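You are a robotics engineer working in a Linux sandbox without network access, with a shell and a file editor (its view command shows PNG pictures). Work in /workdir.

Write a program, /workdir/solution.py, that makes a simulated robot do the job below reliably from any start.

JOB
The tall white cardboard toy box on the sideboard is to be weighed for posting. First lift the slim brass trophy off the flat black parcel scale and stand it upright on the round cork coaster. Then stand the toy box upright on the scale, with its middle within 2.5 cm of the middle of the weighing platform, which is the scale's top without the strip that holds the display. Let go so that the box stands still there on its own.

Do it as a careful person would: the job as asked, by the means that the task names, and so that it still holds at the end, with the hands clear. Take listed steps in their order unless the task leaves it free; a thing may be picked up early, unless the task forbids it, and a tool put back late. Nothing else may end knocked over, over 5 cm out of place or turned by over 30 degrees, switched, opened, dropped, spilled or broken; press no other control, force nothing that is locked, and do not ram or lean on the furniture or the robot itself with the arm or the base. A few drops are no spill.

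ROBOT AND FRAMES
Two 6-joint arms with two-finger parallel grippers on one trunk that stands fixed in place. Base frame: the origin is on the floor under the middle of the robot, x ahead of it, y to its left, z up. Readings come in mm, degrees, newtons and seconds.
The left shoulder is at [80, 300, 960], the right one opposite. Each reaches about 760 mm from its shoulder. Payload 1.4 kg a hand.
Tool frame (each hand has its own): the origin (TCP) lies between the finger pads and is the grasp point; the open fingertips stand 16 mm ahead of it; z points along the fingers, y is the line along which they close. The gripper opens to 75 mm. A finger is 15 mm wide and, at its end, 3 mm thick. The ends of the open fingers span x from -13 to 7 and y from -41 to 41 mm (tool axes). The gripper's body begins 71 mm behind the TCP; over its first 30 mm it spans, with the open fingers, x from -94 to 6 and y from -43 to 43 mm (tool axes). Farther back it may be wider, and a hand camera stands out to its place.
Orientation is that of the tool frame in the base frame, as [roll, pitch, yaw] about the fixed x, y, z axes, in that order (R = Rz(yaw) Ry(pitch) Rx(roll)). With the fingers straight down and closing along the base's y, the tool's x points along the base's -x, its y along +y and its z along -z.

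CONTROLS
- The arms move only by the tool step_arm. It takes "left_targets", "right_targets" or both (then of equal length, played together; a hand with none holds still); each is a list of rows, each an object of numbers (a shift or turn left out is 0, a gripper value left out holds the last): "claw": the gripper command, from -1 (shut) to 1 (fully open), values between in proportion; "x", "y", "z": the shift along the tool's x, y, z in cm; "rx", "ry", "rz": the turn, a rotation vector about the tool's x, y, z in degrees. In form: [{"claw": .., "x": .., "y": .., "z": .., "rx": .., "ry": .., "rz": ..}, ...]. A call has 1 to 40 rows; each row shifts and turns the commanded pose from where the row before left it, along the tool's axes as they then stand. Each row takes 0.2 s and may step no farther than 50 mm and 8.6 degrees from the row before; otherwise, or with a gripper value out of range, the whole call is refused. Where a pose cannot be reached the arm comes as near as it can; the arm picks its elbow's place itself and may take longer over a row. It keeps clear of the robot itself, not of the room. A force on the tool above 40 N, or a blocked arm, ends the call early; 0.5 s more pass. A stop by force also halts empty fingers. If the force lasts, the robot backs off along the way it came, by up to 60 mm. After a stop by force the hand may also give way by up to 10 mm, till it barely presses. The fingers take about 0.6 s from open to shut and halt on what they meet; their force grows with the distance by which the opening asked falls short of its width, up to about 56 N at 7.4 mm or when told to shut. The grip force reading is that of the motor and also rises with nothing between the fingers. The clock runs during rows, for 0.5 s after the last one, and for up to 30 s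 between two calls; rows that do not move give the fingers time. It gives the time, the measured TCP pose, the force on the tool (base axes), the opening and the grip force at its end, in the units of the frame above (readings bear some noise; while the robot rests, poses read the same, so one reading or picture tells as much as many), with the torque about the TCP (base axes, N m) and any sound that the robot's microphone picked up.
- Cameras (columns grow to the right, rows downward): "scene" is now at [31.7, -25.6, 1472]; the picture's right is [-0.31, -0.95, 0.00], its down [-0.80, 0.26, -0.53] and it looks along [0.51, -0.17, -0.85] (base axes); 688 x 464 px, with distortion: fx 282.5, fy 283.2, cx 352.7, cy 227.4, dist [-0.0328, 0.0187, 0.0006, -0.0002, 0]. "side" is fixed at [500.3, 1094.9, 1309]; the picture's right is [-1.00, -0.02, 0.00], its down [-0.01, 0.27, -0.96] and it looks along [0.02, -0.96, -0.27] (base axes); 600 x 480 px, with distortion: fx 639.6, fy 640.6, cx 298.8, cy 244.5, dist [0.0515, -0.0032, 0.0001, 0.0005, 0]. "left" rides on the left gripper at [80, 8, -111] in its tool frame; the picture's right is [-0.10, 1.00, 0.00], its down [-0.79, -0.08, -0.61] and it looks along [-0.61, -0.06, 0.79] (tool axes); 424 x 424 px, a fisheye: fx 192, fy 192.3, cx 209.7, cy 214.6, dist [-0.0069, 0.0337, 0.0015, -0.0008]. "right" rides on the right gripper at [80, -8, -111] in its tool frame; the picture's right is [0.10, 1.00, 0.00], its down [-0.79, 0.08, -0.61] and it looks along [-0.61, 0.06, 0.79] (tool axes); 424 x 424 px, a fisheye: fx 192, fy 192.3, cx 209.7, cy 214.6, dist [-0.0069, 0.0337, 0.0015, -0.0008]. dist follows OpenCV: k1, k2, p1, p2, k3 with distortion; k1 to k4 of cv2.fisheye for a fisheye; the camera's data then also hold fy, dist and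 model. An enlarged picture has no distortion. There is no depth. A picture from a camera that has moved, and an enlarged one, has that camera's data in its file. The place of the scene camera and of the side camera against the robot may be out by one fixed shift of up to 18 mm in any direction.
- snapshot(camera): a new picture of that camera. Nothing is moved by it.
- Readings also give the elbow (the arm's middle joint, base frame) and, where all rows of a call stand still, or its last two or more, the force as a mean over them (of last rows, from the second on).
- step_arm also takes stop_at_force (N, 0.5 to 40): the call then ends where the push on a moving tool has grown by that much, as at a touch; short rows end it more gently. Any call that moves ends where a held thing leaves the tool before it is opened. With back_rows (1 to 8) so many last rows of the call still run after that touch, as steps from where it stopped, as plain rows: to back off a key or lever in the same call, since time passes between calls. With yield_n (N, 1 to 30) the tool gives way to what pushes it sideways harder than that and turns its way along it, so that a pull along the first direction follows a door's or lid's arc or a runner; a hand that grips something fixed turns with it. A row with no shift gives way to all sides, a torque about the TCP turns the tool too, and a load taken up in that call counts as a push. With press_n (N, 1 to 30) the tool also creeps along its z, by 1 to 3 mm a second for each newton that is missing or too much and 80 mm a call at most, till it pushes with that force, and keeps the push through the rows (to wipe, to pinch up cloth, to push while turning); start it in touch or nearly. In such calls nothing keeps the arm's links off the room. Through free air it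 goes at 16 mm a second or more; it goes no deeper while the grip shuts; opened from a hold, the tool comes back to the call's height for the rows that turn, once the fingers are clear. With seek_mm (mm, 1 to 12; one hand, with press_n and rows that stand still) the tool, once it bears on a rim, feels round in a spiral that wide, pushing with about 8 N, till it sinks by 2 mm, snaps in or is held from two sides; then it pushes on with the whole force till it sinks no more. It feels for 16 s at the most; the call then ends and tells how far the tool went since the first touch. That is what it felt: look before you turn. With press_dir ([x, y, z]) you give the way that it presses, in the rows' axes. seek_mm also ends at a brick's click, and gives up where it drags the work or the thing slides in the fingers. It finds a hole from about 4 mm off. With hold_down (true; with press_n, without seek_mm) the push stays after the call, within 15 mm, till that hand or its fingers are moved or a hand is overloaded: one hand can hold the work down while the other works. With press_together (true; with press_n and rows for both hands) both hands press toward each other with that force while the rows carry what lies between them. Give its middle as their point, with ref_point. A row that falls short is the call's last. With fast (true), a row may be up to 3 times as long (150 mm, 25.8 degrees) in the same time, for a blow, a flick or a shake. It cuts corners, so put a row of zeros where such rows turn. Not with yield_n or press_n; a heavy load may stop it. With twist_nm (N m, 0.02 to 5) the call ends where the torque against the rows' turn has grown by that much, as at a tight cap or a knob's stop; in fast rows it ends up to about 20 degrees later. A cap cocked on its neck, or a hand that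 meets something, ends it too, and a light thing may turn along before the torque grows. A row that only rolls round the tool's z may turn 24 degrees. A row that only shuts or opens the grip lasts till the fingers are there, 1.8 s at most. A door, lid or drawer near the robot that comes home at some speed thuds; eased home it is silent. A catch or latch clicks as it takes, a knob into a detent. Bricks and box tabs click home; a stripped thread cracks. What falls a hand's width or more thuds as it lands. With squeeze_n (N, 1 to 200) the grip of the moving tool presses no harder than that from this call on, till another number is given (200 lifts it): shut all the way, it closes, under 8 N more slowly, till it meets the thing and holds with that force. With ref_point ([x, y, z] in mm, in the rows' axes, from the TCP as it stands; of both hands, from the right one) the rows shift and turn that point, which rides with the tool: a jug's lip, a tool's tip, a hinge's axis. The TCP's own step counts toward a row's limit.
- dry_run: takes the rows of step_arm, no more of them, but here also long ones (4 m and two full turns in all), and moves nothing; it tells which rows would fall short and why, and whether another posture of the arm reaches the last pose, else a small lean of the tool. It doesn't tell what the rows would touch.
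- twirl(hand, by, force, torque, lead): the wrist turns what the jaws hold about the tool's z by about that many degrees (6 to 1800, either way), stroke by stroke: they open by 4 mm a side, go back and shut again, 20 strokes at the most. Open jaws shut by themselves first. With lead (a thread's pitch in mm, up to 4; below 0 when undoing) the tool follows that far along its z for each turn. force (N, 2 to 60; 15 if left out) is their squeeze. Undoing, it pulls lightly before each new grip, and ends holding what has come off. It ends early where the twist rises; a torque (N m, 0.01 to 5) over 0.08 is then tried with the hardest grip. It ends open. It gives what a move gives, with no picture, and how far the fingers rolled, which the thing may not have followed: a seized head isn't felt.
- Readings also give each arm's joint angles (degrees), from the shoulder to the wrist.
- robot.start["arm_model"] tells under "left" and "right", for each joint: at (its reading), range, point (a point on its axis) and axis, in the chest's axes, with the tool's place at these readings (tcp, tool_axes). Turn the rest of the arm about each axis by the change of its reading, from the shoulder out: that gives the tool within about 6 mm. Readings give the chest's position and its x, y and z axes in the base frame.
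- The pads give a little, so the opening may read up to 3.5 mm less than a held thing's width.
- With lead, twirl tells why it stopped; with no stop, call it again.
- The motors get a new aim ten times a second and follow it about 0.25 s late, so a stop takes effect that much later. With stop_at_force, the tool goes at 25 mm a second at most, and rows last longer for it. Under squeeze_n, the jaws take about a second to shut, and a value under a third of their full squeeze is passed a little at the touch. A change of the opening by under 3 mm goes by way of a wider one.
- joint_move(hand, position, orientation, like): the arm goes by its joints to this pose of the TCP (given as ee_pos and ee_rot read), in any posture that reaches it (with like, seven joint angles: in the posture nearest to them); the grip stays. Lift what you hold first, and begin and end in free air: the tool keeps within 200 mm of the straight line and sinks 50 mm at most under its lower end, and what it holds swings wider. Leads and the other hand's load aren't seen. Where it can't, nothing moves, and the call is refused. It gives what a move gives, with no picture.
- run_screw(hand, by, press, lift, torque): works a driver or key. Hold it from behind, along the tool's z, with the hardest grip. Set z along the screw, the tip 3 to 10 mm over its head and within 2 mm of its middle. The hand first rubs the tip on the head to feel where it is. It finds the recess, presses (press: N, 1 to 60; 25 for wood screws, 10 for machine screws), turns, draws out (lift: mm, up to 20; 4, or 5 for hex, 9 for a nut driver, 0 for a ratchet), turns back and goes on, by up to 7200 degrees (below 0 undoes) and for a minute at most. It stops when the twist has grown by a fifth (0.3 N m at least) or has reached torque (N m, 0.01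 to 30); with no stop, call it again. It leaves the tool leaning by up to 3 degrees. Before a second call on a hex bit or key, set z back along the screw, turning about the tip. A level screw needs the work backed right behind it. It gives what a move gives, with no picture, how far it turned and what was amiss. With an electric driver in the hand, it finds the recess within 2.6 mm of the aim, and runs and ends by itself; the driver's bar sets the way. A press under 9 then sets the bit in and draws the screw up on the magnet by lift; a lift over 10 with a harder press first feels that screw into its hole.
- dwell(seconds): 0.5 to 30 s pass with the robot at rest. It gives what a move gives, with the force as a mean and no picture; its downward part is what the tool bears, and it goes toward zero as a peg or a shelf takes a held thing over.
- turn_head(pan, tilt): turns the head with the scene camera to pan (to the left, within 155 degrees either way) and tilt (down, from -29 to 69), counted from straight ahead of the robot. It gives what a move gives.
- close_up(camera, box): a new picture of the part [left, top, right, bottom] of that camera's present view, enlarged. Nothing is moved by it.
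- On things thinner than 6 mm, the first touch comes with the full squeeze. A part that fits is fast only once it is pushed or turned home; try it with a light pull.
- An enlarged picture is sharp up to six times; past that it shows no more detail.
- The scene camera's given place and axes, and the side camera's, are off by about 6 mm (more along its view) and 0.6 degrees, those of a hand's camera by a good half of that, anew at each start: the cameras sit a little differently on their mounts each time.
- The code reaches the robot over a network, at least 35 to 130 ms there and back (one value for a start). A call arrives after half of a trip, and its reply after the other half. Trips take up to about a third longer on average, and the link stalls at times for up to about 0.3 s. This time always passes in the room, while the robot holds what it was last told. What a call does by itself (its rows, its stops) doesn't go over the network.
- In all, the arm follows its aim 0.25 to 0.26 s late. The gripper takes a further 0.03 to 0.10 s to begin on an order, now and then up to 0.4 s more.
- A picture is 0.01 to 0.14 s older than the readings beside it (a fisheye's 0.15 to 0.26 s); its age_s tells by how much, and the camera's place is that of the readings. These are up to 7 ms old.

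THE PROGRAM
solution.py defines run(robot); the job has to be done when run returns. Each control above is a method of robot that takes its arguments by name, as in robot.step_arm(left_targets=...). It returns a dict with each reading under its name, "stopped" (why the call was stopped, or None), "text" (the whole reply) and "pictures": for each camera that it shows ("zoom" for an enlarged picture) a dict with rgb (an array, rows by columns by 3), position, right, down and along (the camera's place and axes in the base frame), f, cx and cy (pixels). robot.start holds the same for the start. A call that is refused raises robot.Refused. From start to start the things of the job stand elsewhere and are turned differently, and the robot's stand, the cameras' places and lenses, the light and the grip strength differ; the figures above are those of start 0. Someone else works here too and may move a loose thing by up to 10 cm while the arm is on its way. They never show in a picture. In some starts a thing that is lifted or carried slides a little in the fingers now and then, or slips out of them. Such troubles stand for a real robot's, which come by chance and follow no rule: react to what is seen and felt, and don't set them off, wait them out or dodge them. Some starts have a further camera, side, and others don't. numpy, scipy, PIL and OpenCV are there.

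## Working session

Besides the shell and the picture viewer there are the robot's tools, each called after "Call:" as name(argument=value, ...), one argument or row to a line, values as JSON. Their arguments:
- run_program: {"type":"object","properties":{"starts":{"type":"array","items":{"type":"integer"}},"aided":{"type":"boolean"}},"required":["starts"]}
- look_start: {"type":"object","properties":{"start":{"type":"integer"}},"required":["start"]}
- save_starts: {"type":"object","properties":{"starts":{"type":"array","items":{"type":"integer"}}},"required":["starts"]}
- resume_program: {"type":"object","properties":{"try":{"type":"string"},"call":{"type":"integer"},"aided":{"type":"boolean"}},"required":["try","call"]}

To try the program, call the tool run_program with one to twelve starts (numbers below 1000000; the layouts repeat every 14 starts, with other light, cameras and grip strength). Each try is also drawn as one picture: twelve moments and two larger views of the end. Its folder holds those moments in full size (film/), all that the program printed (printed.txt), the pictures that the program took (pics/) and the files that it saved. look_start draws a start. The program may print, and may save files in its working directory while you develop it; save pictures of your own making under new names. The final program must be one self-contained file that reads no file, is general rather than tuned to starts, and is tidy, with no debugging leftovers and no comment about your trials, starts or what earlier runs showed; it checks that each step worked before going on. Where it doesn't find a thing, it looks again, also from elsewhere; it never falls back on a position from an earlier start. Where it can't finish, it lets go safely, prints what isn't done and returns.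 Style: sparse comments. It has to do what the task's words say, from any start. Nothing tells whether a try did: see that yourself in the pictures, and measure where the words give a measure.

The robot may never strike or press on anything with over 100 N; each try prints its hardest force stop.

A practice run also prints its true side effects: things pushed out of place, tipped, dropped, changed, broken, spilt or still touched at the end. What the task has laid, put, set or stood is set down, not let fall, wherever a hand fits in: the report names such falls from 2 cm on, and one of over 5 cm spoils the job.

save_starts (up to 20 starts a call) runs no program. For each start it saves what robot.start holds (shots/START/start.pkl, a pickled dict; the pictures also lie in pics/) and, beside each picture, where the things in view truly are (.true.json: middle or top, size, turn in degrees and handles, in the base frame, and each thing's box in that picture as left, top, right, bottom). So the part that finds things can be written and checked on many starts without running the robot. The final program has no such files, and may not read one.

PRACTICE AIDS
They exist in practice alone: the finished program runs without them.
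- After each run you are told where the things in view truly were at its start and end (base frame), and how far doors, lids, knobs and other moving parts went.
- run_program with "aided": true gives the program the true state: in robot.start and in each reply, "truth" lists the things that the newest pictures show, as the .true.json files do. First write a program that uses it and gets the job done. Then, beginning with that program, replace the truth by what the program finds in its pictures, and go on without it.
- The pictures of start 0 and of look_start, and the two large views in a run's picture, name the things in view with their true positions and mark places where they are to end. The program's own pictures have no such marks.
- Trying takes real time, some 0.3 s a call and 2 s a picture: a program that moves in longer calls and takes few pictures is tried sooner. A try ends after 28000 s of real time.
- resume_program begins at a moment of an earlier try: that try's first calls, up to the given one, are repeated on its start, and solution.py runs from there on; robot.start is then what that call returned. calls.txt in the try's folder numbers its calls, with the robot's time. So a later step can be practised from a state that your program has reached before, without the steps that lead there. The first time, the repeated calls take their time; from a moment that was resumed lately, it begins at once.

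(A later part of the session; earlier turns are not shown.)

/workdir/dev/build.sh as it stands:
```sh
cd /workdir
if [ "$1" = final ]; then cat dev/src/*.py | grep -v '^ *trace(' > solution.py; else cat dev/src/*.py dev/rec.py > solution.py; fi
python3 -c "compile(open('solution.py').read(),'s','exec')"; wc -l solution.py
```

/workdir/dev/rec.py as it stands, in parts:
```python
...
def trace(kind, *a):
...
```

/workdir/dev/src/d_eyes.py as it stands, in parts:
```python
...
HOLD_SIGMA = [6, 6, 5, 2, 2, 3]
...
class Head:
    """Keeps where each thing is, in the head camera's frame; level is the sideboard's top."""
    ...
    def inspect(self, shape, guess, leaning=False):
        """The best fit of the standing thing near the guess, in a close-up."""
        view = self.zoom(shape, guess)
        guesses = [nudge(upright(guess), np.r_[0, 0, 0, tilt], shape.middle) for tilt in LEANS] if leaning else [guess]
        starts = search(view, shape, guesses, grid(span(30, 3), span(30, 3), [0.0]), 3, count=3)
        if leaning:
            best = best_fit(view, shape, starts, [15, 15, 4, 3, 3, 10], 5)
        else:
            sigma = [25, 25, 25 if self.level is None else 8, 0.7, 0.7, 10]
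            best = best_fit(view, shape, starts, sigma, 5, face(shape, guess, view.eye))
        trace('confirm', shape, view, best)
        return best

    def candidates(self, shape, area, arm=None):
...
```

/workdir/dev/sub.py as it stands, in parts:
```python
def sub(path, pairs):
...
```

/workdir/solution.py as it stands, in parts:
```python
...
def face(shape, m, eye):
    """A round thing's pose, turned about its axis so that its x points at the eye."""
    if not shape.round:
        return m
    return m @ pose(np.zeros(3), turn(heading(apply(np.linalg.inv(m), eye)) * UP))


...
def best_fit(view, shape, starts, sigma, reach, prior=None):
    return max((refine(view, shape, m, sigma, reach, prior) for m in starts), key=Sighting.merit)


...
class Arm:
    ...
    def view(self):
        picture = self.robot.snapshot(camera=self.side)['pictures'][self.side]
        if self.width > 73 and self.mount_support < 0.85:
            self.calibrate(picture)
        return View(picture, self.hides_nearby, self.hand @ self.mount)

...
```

```bash
cd /workdir && cp -r dev/src dev/old/v4 && grep -n "trace(" dev/src/*.py; grep -n -B3 -A3 "return best$" dev/src/d_eyes.py; cat dev/sub.py; cat dev/rec.py
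```

```text
dev/src/c_arm.py:158:        trace('mount', '%.2f' % best.support, best.pose[:3, 3])
dev/src/d_eyes.py:77:        trace('confirm', shape, view, best)
dev/src/d_eyes.py:92:        trace('candidates', shape, view, *fits[:4])
dev/src/d_eyes.py:116:        trace('still', shape, view, fit)
dev/src/d_eyes.py:130:        trace('watch', shape, view, best)
dev/src/e_job.py:86:        trace('sight', shape, view, best)
dev/src/e_job.py:121:        trace('sight', shape, views[0], near)
dev/src/e_job.py:122:        trace('watch', shape, views[1], far)
dev/src/e_job.py:132:        trace('grip', arm)
dev/src/e_job.py:216:        trace('plan', plan)
dev/src/e_job.py:238:        trace('miss', shape.name, place[:2, 3] - self.head.seat(base)[:2])
75-            sigma = [25, 25, 25 if self.level is None else 8, 0.7, 0.7, 10]
76-            best = best_fit(view, shape, starts, sigma, 5, face(shape, guess, view.eye))
77-        trace('confirm', shape, view, best)
78:        return best
79-
80-    def candidates(self, shape, area, arm=None):
81-        """The likeliest places within the area, as the head or that arm's camera shows them."""
--
128-        starts = search(view, shape, [guess], grid(span(72, 4), span(72, 4), [0.0]), 4, colour=0)
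129-        best = best_fit(view, shape, starts, HOLD_SIGMA, 6)
130-        trace('watch', shape, view, best)
131:        return best
132-
133-    def grounded(self, shape, m):
134-        """The pose slid along the line of sight onto whatever the thing stands on."""
def sub(path, pairs):
    path='/workdir/dev/src/'+path
    s=open(path).read()
    for a,b in pairs:
        if isinstance(a,tuple):
            assert s.count(a[0])==1,(path,a[0],s.count(a[0]))
            i=s.index(a[0]); j=s.index(a[1],i+1) if a[1] else len(s)
            s=s[:i]+b+s[j:]
        else:
            assert s.count(a)==1,(path,a,s.count(a))
            s=s.replace(a,b)
    open(path,'w').write(s)


# ---- development recorder
import pickle, time
np.set_printoptions(precision=1, suppress=True, linewidth=200)
LOG = []
import builtins
_OUT = open('log.txt', 'w')
def say(*a): builtins.print(*a, file=_OUT, flush=True)
def print(*a):
    say('>>', *a); builtins.print('#%d' % len(LOG), *a)
TRUTH = {}
_N = {'trophy':'brass trophy','toy box':'toy robot box','scale':'parcel scale','coaster':'coaster'}
def _true(shape):
    t = TRUTH.get(_N[shape.name])
    if t is None: return ''
    return t
def trace(kind, *a):
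    if kind in ('confirm', 'candidates', 'sight', 'watch', 'still'):
        shape, view, fits = a[0], a[1], a[2:]
        t = _true(shape); s = ''
        for f in fits:
            e = ''
            if t:
                e = 'vs truth %s tilt %.1f/%s yaw %.1f/%s' % (apply(f.pose, t['size'][2] / 2 * UP) - t['centre'], angle(f.pose[:3, 2], UP), t['tilt'], heading(f.pose[:3, 0]), t['yaw'])
            else: e = 'at %s tilt %.1f yaw %.1f' % (f.pose[:3, 3], angle(f.pose[:3, 2], UP), heading(f.pose[:3, 0]))
            s += ' [%.2f/%.2f %.2f %.2f %s]' % (f.support, f.weakest, f.seen, f.contrast, e if f is fits[0] else f.pose[:2, 3].round())
        say("  #%d" % len(LOG), kind, shape.name, s)
        if HOOK: HOOK(len(LOG), kind, shape, view, fits)
    elif kind == 'grip':
        arm = a[0]; g = np.linalg.inv(arm.grip)
        say('  grip tcp', g[:3, 3], 'lat %.1f' % apply(arm.grip, g[2, 3] * UP)[1], 'up', np.degrees(np.arcsin(arm.grip[1:3, 2])), 'off', arm.offset, rotvec(arm.skew), 'bias', arm.bias)
    elif kind == 'plan':
        p = a[0]; say('  plan', p.arm.side, p.shape.name, 'az %.0f radial %.0f' % (p.azimuth, p.arm.radial(p.place[:3, 3])), p.grasp[:3, 3], 'pitch %.0f' % (angle(p.grasp[:3, 2], UP) - 90))
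    else: say('  ', kind, *a)
HOOK = None
_play = Arm.play
def _traced(self, rows, **o):
    try: _play(self, rows, **o)
    finally:
        r = LOG[-1][2]
        ts = ''.join(' %s%s t%s' % (n[0], [int(v) for v in TRUTH[n]['centre']], TRUTH[n]['tilt']) for n in ('brass trophy', 'toy robot box') if n in TRUTH and self.load is not None and _N[self.load.name] == n)
        say('#%d t%.1f %s n%d hand %s read-cmd %s w %.1f g %.0f F %s%s' % (len(LOG), r['clock'], self.side[0], len(rows), self.hand[:3, 3], difference(self.reading, self.command), self.width, r[self.side + '_grip_force'], r[self.side + '_force'], ts),
              *[l for l in r['text'].split('\n') if not l.startswith(('left_', 'right_', 'clock', 'head', 'chest', 'right joints', 'left joints'))])
Arm.play = _traced
class _Rec:
    def __init__(self, robot): self.r = robot; self.start = robot.start; self.Refused = robot.Refused
    def __getattr__(self, name):
        def call(**k):
            rep = getattr(self.r, name)(**k)
            keep = dict(rep); keep['pictures'] = {c: {a: b for a, b in p.items() if a != 'rgb'} for c, p in rep.get('pictures', {}).items()}
            LOG.append((name, k, keep))
            for t in rep.get('truth', []):
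                if 'centre' in t: TRUTH[t['name']] = t
            if name == 'dry_run': say('  dry', rep['text'][:150])
            return rep
        return call
_run = run
def run(robot):
    t0 = time.process_time()
    try: _run(_Rec(robot))
    finally:
        print('cpu %.0f' % (time.process_time() - t0))
        if type(robot).__name__ != 'Fake':
            st = dict(robot.start); st['pictures'] = {c: {a: b for a, b in p.items() if a != 'rgb'} for c, p in st['pictures'].items()}
            pickle.dump((st, LOG), open('log.pkl', 'wb'))
```

```bash
cd /workdir/dev && python3 - <<'E'
from sub import sub
sub('d_eyes.py',[
("""            best = best_fit(view, shape, starts, [15, 15, 4, 3, 3, 10], 5)
        else:
            sigma = [25, 25, 25 if self.level is None else 8, 0.7, 0.7, 10]
            best = best_fit(view, shape, starts, sigma, 5, face(shape, guess, view.eye))
        trace('confirm', shape, view, best)
        return best
""","""            return best_fit(view, shape, starts, [15, 15, 4, 3, 3, 10], 5)
        sigma = [25, 25, 25 if self.level is None else 8, 0.7, 0.7, 10]
        return best_fit(view, shape, starts, sigma, 5, face(shape, guess, view.eye))
"""),
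("""        best = best_fit(view, shape, starts, HOLD_SIGMA, 6)
        trace('watch', shape, view, best)
        return best
""","""        return best_fit(view, shape, starts, HOLD_SIGMA, 6)
""")])
s=open('rec.py').read()
s=s.replace("HOOK = None\n","""HOOK = None
_zoom, _inspect, _locate = Head.zoom, Head.inspect, Head.locate_held
def _z(self, *a, **k):
    self._last = _zoom(self, *a, **k); return self._last
def _i(self, shape, *a, **k):
    b = _inspect(self, shape, *a, **k); trace('confirm', shape, self._last, b); return b
def _l(self, shape, *a, **k):
    b = _locate(self, shape, *a, **k); trace('watch', shape, self._last, b); return b
Head.zoom, Head.inspect, Head.locate_held = _z, _i, _l
""")
open('rec.py','w').write(s)
E
cd /workdir && sh dev/build.sh final && python3 -m pyflakes solution.py 2>&1 | head; awk 'length>120' solution.py | wc -l
```

```text
1080 solution.py
python3.13: No module named pyflakes
0
```

Call:
run_program(
  starts=[100,101,102,103],
)

```text
start 100: the program ran to its end; ended at 129 s after 150 calls; force stops 0; side effects: none; picture: runs/021_start100/film.png
truly, at the start (base frame, mm): brass trophy middle [598.0, -80.0, 949.0], turned -90.0 degrees; coaster top [505.0, 138.0, 840.0], turned 95.0 degrees; toy robot box middle [570.0, -260.0, 958.0], turned 0.0 degrees; parcel scale pan top [598.0, -80.0, 852.0], turned -90.0 degrees; wooden souvenir block middle [500.0, 389.0, 897.0], turned -90.0 degrees; coaster middle [505.0, 138.0, 837.0], turned 95.0 degrees; parcel scale tare button middle [494.0, -135.0, 854.0], slid to -0.0 (shut 0.0, open 2.0); keepsake chest drawer middle [637.0, 238.0, 857.0], slid to 0.0 (shut 0.0, open 90.0); sideboard drawer middle [541.0, 158.0, 736.0], slid to 0.0 (shut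 0.0, open 195.0); keepsake chest lid middle [655.0, 238.0, 954.0], turned to -0.0 degrees (shut 0.0, open 92.0); keepsake chest middle [657.0, 238.0, 890.0], turned -90.0 degrees; camera middle [635.0, 194.0, 1011.0], turned -90.0 degrees; forest picture block middle [545.0, 597.0, 874.0], turned -90.0 degrees; parcel scale middle [580.0, -80.0, 843.0], turned -90.0 degrees; model ship middle [602.0, 680.0, 1036.0], turned -90.0 degrees; right light bar button middle [672.0, -493.0, 956.0], slid to -0.0 (shut 0.0, open 3.0)
truly, at the end (base frame, mm): brass trophy middle [507.0, 141.0, 937.0], turned -63.0 degrees; coaster top [505.0, 138.0, 840.0], turned 95.0 degrees; toy robot box middle [596.0, -78.0, 976.0], turned 23.0 degrees; parcel scale pan top [598.0, -80.0, 852.0], turned -90.0 degrees; wooden souvenir block middle [500.0, 389.0, 897.0], turned -90.0 degrees; parcel scale tare button middle [494.0, -135.0, 854.0], slid to -0.0 (shut 0.0, open 2.0); coaster middle [505.0, 138.0, 837.0], turned 95.0 degrees; keepsake chest lid middle [655.0, 238.0, 954.0], turned to -0.0 degrees (shut 0.0, open 92.0); camera middle [635.0, 194.0, 1011.0], turned -90.0 degrees; keepsake chest drawer middle [637.0, 238.0, 857.0], slid to 0.0 (shut 0.0, open 90.0); forest picture block middle [545.0, 597.0, 874.0], turned -90.0 degrees; keepsake chest middle [657.0, 238.0, 890.0], turned -90.0 degrees; sideboard drawer middle [541.0, 158.0, 736.0], slid to 0.0 (shut 0.0, open 195.0); parcel scale middle [580.0, -80.0, 843.0], turned -90.0 degrees; model ship middle [602.0, 680.0, 1036.0], turned -90.0 degrees
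truly, parts that move: parcel scale tare button slides from 0 (shut) to 2 (open) mm: -0 at the start, -0 to -0 on the way, -0 at the end; keepsake chest drawer slides from 0 (shut) to 90 (open) mm: 0 at the start, 0 to 0 on the way, 0 at the end; sideboard drawer slides from 0 (shut) to 195 (open) mm: 0 at the start, 0 to 0 on the way, 0 at the end; keepsake chest lid turns from 0 (shut) to 92 (open) degrees: -0 at the start, -0 to -0 on the way, -0 at the end; right light bar button slides from 0 (shut) to 3 (open) mm: -0 at the start, -0 to -0 on the way, -0 at the end
Done: the trophy stands on the coaster and the toy box on the scale.

start 101: the program ran to its end; ended at 129 s after 154 calls; force stops 0; side effects: none; picture: runs/021_start101/film.png
truly, at the start (base frame, mm): brass trophy middle [598.0, -130.0, 949.0], turned -90.0 degrees; coaster top [477.0, 70.0, 840.0], turned -71.0 degrees; toy robot box middle [570.0, -310.0, 958.0], turned 0.0 degrees; parcel scale pan top [598.0, -130.0, 852.0], turned -90.0 degrees; wooden souvenir block middle [500.0, 339.0, 897.0], turned -90.0 degrees; parcel scale tare button middle [494.0, -185.0, 854.0], slid to -0.0 (shut 0.0, open 2.0); coaster middle [477.0, 70.0, 837.0], turned -71.0 degrees; keepsake chest drawer middle [637.0, 188.0, 857.0], slid to 0.0 (shut 0.0, open 90.0); sideboard drawer middle [541.0, 108.0, 736.0], slid to 0.0 (shut 0.0, open 195.0); keepsake chest middle [657.0, 188.0, 890.0], turned -90.0 degrees; keepsake chest lid middle [655.0, 188.0, 954.0], turned to -0.0 degrees (shut 0.0, open 92.0); forest picture block middle [545.0, 547.0, 874.0], turned -90.0 degrees; camera middle [635.0, 144.0, 1011.0], turned -90.0 degrees; parcel scale middle [580.0, -130.0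, 843.0], turned -90.0 degrees; model ship middle [602.0, 630.0, 1036.0], turned -90.0 degrees; right light bar button middle [672.0, -543.0, 956.0], slid to -0.0 (shut 0.0, open 3.0)
truly, at the end (base frame, mm): brass trophy middle [478.0, 72.0, 937.0], turned -66.0 degrees; coaster top [477.0, 70.0, 840.0], turned -72.0 degrees; toy robot box middle [600.0, -129.0, 976.0], turned 16.0 degrees; parcel scale pan top [598.0, -130.0, 852.0], turned -90.0 degrees; wooden souvenir block middle [500.0, 339.0, 897.0], turned -90.0 degrees; parcel scale tare button middle [494.0, -185.0, 854.0], slid to -0.0 (shut 0.0, open 2.0); forest picture block middle [545.0, 547.0, 874.0], turned -90.0 degrees; coaster middle [477.0, 70.0, 837.0], turned -72.0 degrees; keepsake chest lid middle [655.0, 188.0, 954.0], turned to -0.0 degrees (shut 0.0, open 92.0); keepsake chest drawer middle [637.0, 188.0, 857.0], slid to 0.0 (shut 0.0, open 90.0); parcel scale middle [580.0, -130.0, 843.0], turned -90.0 degrees; model ship middle [602.0, 630.0, 1036.0], turned -90.0 degrees; camera middle [635.0, 144.0, 1011.0], turned -90.0 degrees; keepsake chest middle [657.0, 188.0, 890.0], turned -90.0 degrees; sideboard drawer middle [541.0, 108.0, 736.0], slid to 0.0 (shut 0.0, open 195.0); right light bar button middle [672.0, -543.0, 956.0], slid to -0.0 (shut 0.0, open 3.0)
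truly, parts that move: parcel scale tare button slides from 0 (shut) to 2 (open) mm: -0 at the start, -0 to -0 on the way, -0 at the end; keepsake chest drawer slides from 0 (shut) to 90 (open) mm: 0 at the start, 0 to 0 on the way, 0 at the end; sideboard drawer slides from 0 (shut) to 195 (open) mm: 0 at the start, 0 to 0 on the way, 0 at the end; keepsake chest lid turns from 0 (shut) to 92 (open) degrees: -0 at the start, -0 to -0 on the way, -0 at the end; right light bar button slides from 0 (shut) to 3 (open) mm: -0 at the start, -0 to -0 on the way, -0 at the end
Done: the trophy stands on the coaster and the toy box on the scale.

start 102: the program ran to its end; ended at 133 s after 150 calls; force stops 0; side effects: none; picture: runs/021_start102/film.png
truly, at the start (base frame, mm): brass trophy middle [598.0, -130.0, 949.0], turned -90.0 degrees; coaster top [493.0, 61.0, 840.0], turned -109.0 degrees; toy robot box middle [570.0, -310.0, 958.0], turned 0.0 degrees; parcel scale pan top [598.0, -130.0, 852.0], turned -90.0 degrees; wooden souvenir block middle [500.0, 339.0, 897.0], turned -90.0 degrees; parcel scale tare button middle [494.0, -185.0, 854.0], slid to -0.0 (shut 0.0, open 2.0); coaster middle [493.0, 61.0, 837.0], turned -109.0 degrees; keepsake chest drawer middle [637.0, 188.0, 857.0], slid to 0.0 (shut 0.0, open 90.0); sideboard drawer middle [541.0, 108.0, 736.0], slid to 0.0 (shut 0.0, open 195.0); forest picture block middle [545.0, 547.0, 874.0], turned -90.0 degrees; keepsake chest middle [657.0, 188.0, 890.0], turned -90.0 degrees; keepsake chest lid middle [655.0, 188.0, 954.0], turned to -0.0 degrees (shut 0.0, open 92.0); camera middle [635.0, 144.0, 1011.0], turned -90.0 degrees; parcel scale middle [580.0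, -130.0, 843.0], turned -90.0 degrees; model ship middle [602.0, 630.0, 1036.0], turned -90.0 degrees; right light bar button middle [672.0, -543.0, 956.0], slid to -0.0 (shut 0.0, open 3.0)
truly, at the end (base frame, mm): brass trophy middle [497.0, 63.0, 937.0], turned -68.0 degrees; coaster top [493.0, 61.0, 840.0], turned -110.0 degrees; toy robot box middle [602.0, -130.0, 976.0], turned 17.0 degrees; parcel scale pan top [598.0, -130.0, 852.0], turned -90.0 degrees; wooden souvenir block middle [500.0, 339.0, 897.0], turned -90.0 degrees; parcel scale tare button middle [494.0, -185.0, 854.0], slid to -0.0 (shut 0.0, open 2.0); forest picture block middle [545.0, 547.0, 874.0], turned -90.0 degrees; keepsake chest lid middle [655.0, 188.0, 954.0], turned to -0.0 degrees (shut 0.0, open 92.0); parcel scale middle [580.0, -130.0, 843.0], turned -90.0 degrees; coaster middle [493.0, 61.0, 837.0], turned -110.0 degrees; model ship middle [602.0, 630.0, 1036.0], turned -90.0 degrees; keepsake chest drawer middle [637.0, 188.0, 857.0], slid to 0.0 (shut 0.0, open 90.0); camera middle [635.0, 144.0, 1011.0], turned -90.0 degrees; keepsake chest middle [657.0, 188.0, 890.0], turned -90.0 degrees; right light bar button middle [672.0, -543.0, 956.0], slid to -0.0 (shut 0.0, open 3.0); sideboard drawer middle [541.0, 108.0, 736.0], slid to 0.0 (shut 0.0, open 195.0)
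truly, parts that move: parcel scale tare button slides from 0 (shut) to 2 (open) mm: -0 at the start, -0 to -0 on the way, -0 at the end; keepsake chest drawer slides from 0 (shut) to 90 (open) mm: 0 at the start, 0 to 0 on the way, 0 at the end; sideboard drawer slides from 0 (shut) to 195 (open) mm: 0 at the start, 0 to 0 on the way, 0 at the end; keepsake chest lid turns from 0 (shut) to 92 (open) degrees: -0 at the start, -0 to -0 on the way, -0 at the end; right light bar button slides from 0 (shut) to 3 (open) mm: -0 at the start, -0 to -0 on the way, -0 at the end
Done: the trophy stands on the coaster and the toy box on the scale.

start 103: the program ran to its end; ended at 132 s after 151 calls; force stops 0; side effects: none; picture: runs/021_start103/film.png
truly, at the start (base frame, mm): brass trophy middle [598.0, -80.0, 949.0], turned -90.0 degrees; coaster top [503.0, 131.0, 840.0], turned 165.0 degrees; toy robot box middle [570.0, -260.0, 958.0], turned 0.0 degrees; parcel scale pan top [598.0, -80.0, 852.0], turned -90.0 degrees; wooden souvenir block middle [500.0, 389.0, 897.0], turned -90.0 degrees; coaster middle [503.0, 131.0, 837.0], turned 165.0 degrees; keepsake chest drawer middle [637.0, 238.0, 857.0], slid to 0.0 (shut 0.0, open 90.0); sideboard drawer middle [541.0, 158.0, 736.0], slid to 0.0 (shut 0.0, open 195.0); parcel scale tare button middle [494.0, -135.0, 854.0], slid to -0.0 (shut 0.0, open 2.0); keepsake chest middle [657.0, 238.0, 890.0], turned -90.0 degrees; keepsake chest lid middle [655.0, 238.0, 954.0], turned to -0.0 degrees (shut 0.0, open 92.0); camera middle [635.0, 194.0, 1011.0], turned -90.0 degrees; forest picture block middle [545.0, 597.0, 874.0], turned -90.0 degrees; parcel scale middle [580.0, -80.0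, 843.0], turned -90.0 degrees; model ship middle [602.0, 680.0, 1036.0], turned -90.0 degrees; right light bar button middle [672.0, -493.0, 956.0], slid to -0.0 (shut 0.0, open 3.0)
truly, at the end (base frame, mm): brass trophy middle [505.0, 131.0, 937.0], turned -63.0 degrees; coaster top [503.0, 131.0, 840.0], turned 165.0 degrees; toy robot box middle [601.0, -80.0, 976.0], turned 23.0 degrees; parcel scale pan top [598.0, -80.0, 852.0], turned -90.0 degrees; wooden souvenir block middle [500.0, 389.0, 897.0], turned -90.0 degrees; parcel scale tare button middle [494.0, -135.0, 854.0], slid to -0.0 (shut 0.0, open 2.0); coaster middle [503.0, 131.0, 837.0], turned 165.0 degrees; keepsake chest lid middle [655.0, 238.0, 954.0], turned to -0.0 degrees (shut 0.0, open 92.0); camera middle [635.0, 194.0, 1011.0], turned -90.0 degrees; keepsake chest drawer middle [637.0, 238.0, 857.0], slid to 0.0 (shut 0.0, open 90.0); forest picture block middle [545.0, 597.0, 874.0], turned -90.0 degrees; keepsake chest middle [657.0, 238.0, 890.0], turned -90.0 degrees; sideboard drawer middle [541.0, 158.0, 736.0], slid to 0.0 (shut 0.0, open 195.0); parcel scale middle [580.0, -80.0, 843.0], turned -90.0 degrees; model ship middle [602.0, 680.0, 1036.0], turned -90.0 degrees
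truly, parts that move: keepsake chest drawer slides from 0 (shut) to 90 (open) mm: 0 at the start, 0 to 0 on the way, 0 at the end; sideboard drawer slides from 0 (shut) to 195 (open) mm: 0 at the start, 0 to 0 on the way, 0 at the end; parcel scale tare button slides from 0 (shut) to 2 (open) mm: -0 at the start, -0 to -0 on the way, -0 at the end; keepsake chest lid turns from 0 (shut) to 92 (open) degrees: -0 at the start, -0 to -0 on the way, -0 at the end; right light bar button slides from 0 (shut) to 3 (open) mm: -0 at the start, -0 to -0 on the way, -0 at the end
Done: the trophy stands on the coaster and the toy box on the scale.
```

View /workdir/runs/021_start102/film.png

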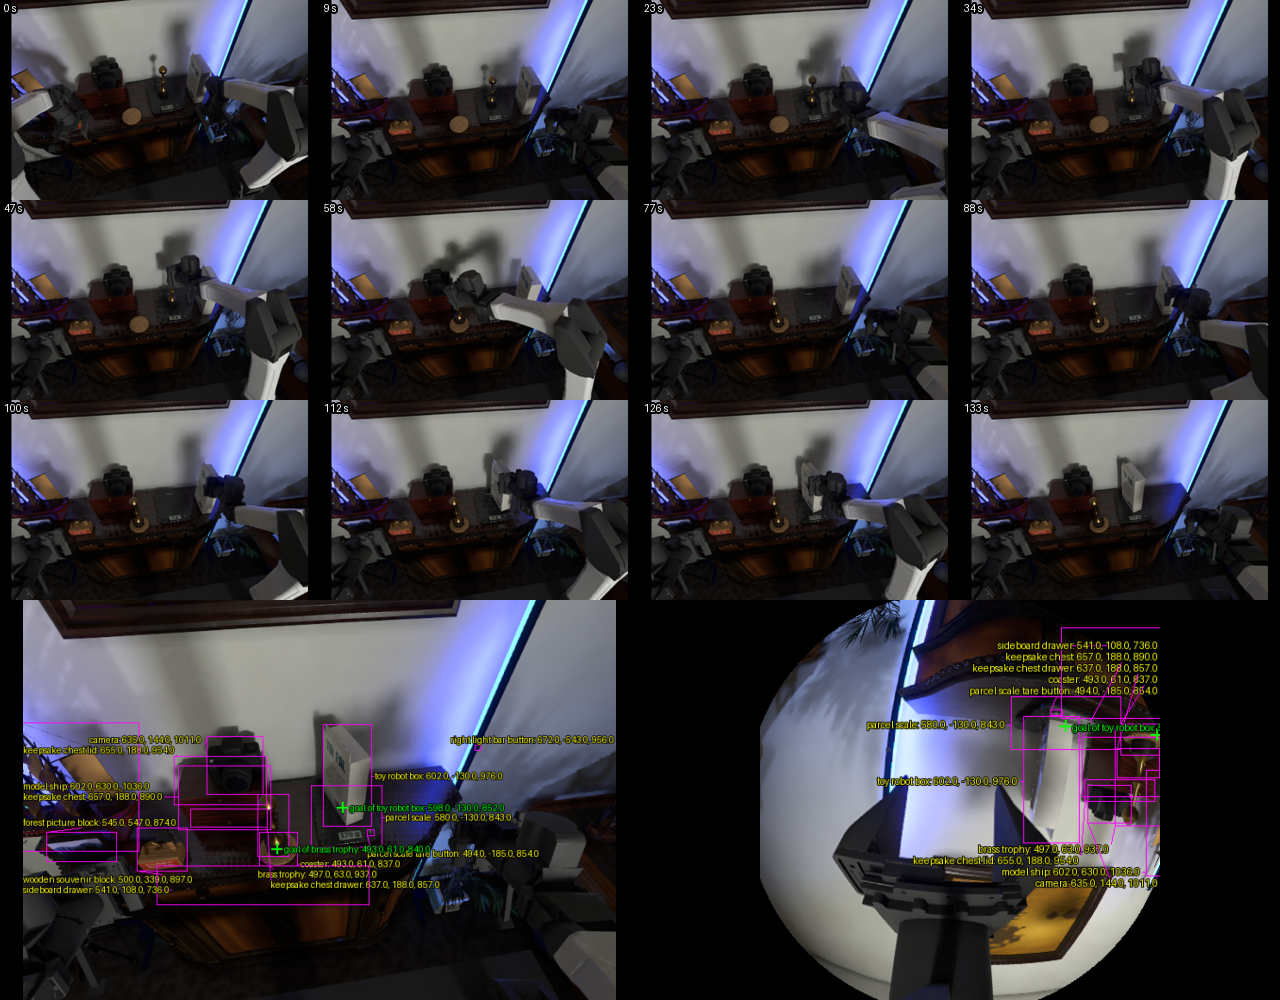

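```bash
cd /workdir && ls runs/021_start102 && cat runs/021_start102/printed.txt | cut -c1-300 | head; tail -3 runs/021_start102/calls.txt | cut -c1-200
```

```text
calls.txt
film
film.png
pics
printed.txt
solution.py
Done: the trophy stands on the coaster and the toy box on the scale.
148 132.6 s close_up
149 132.8 s close_up
150 133.1 s close_up
```

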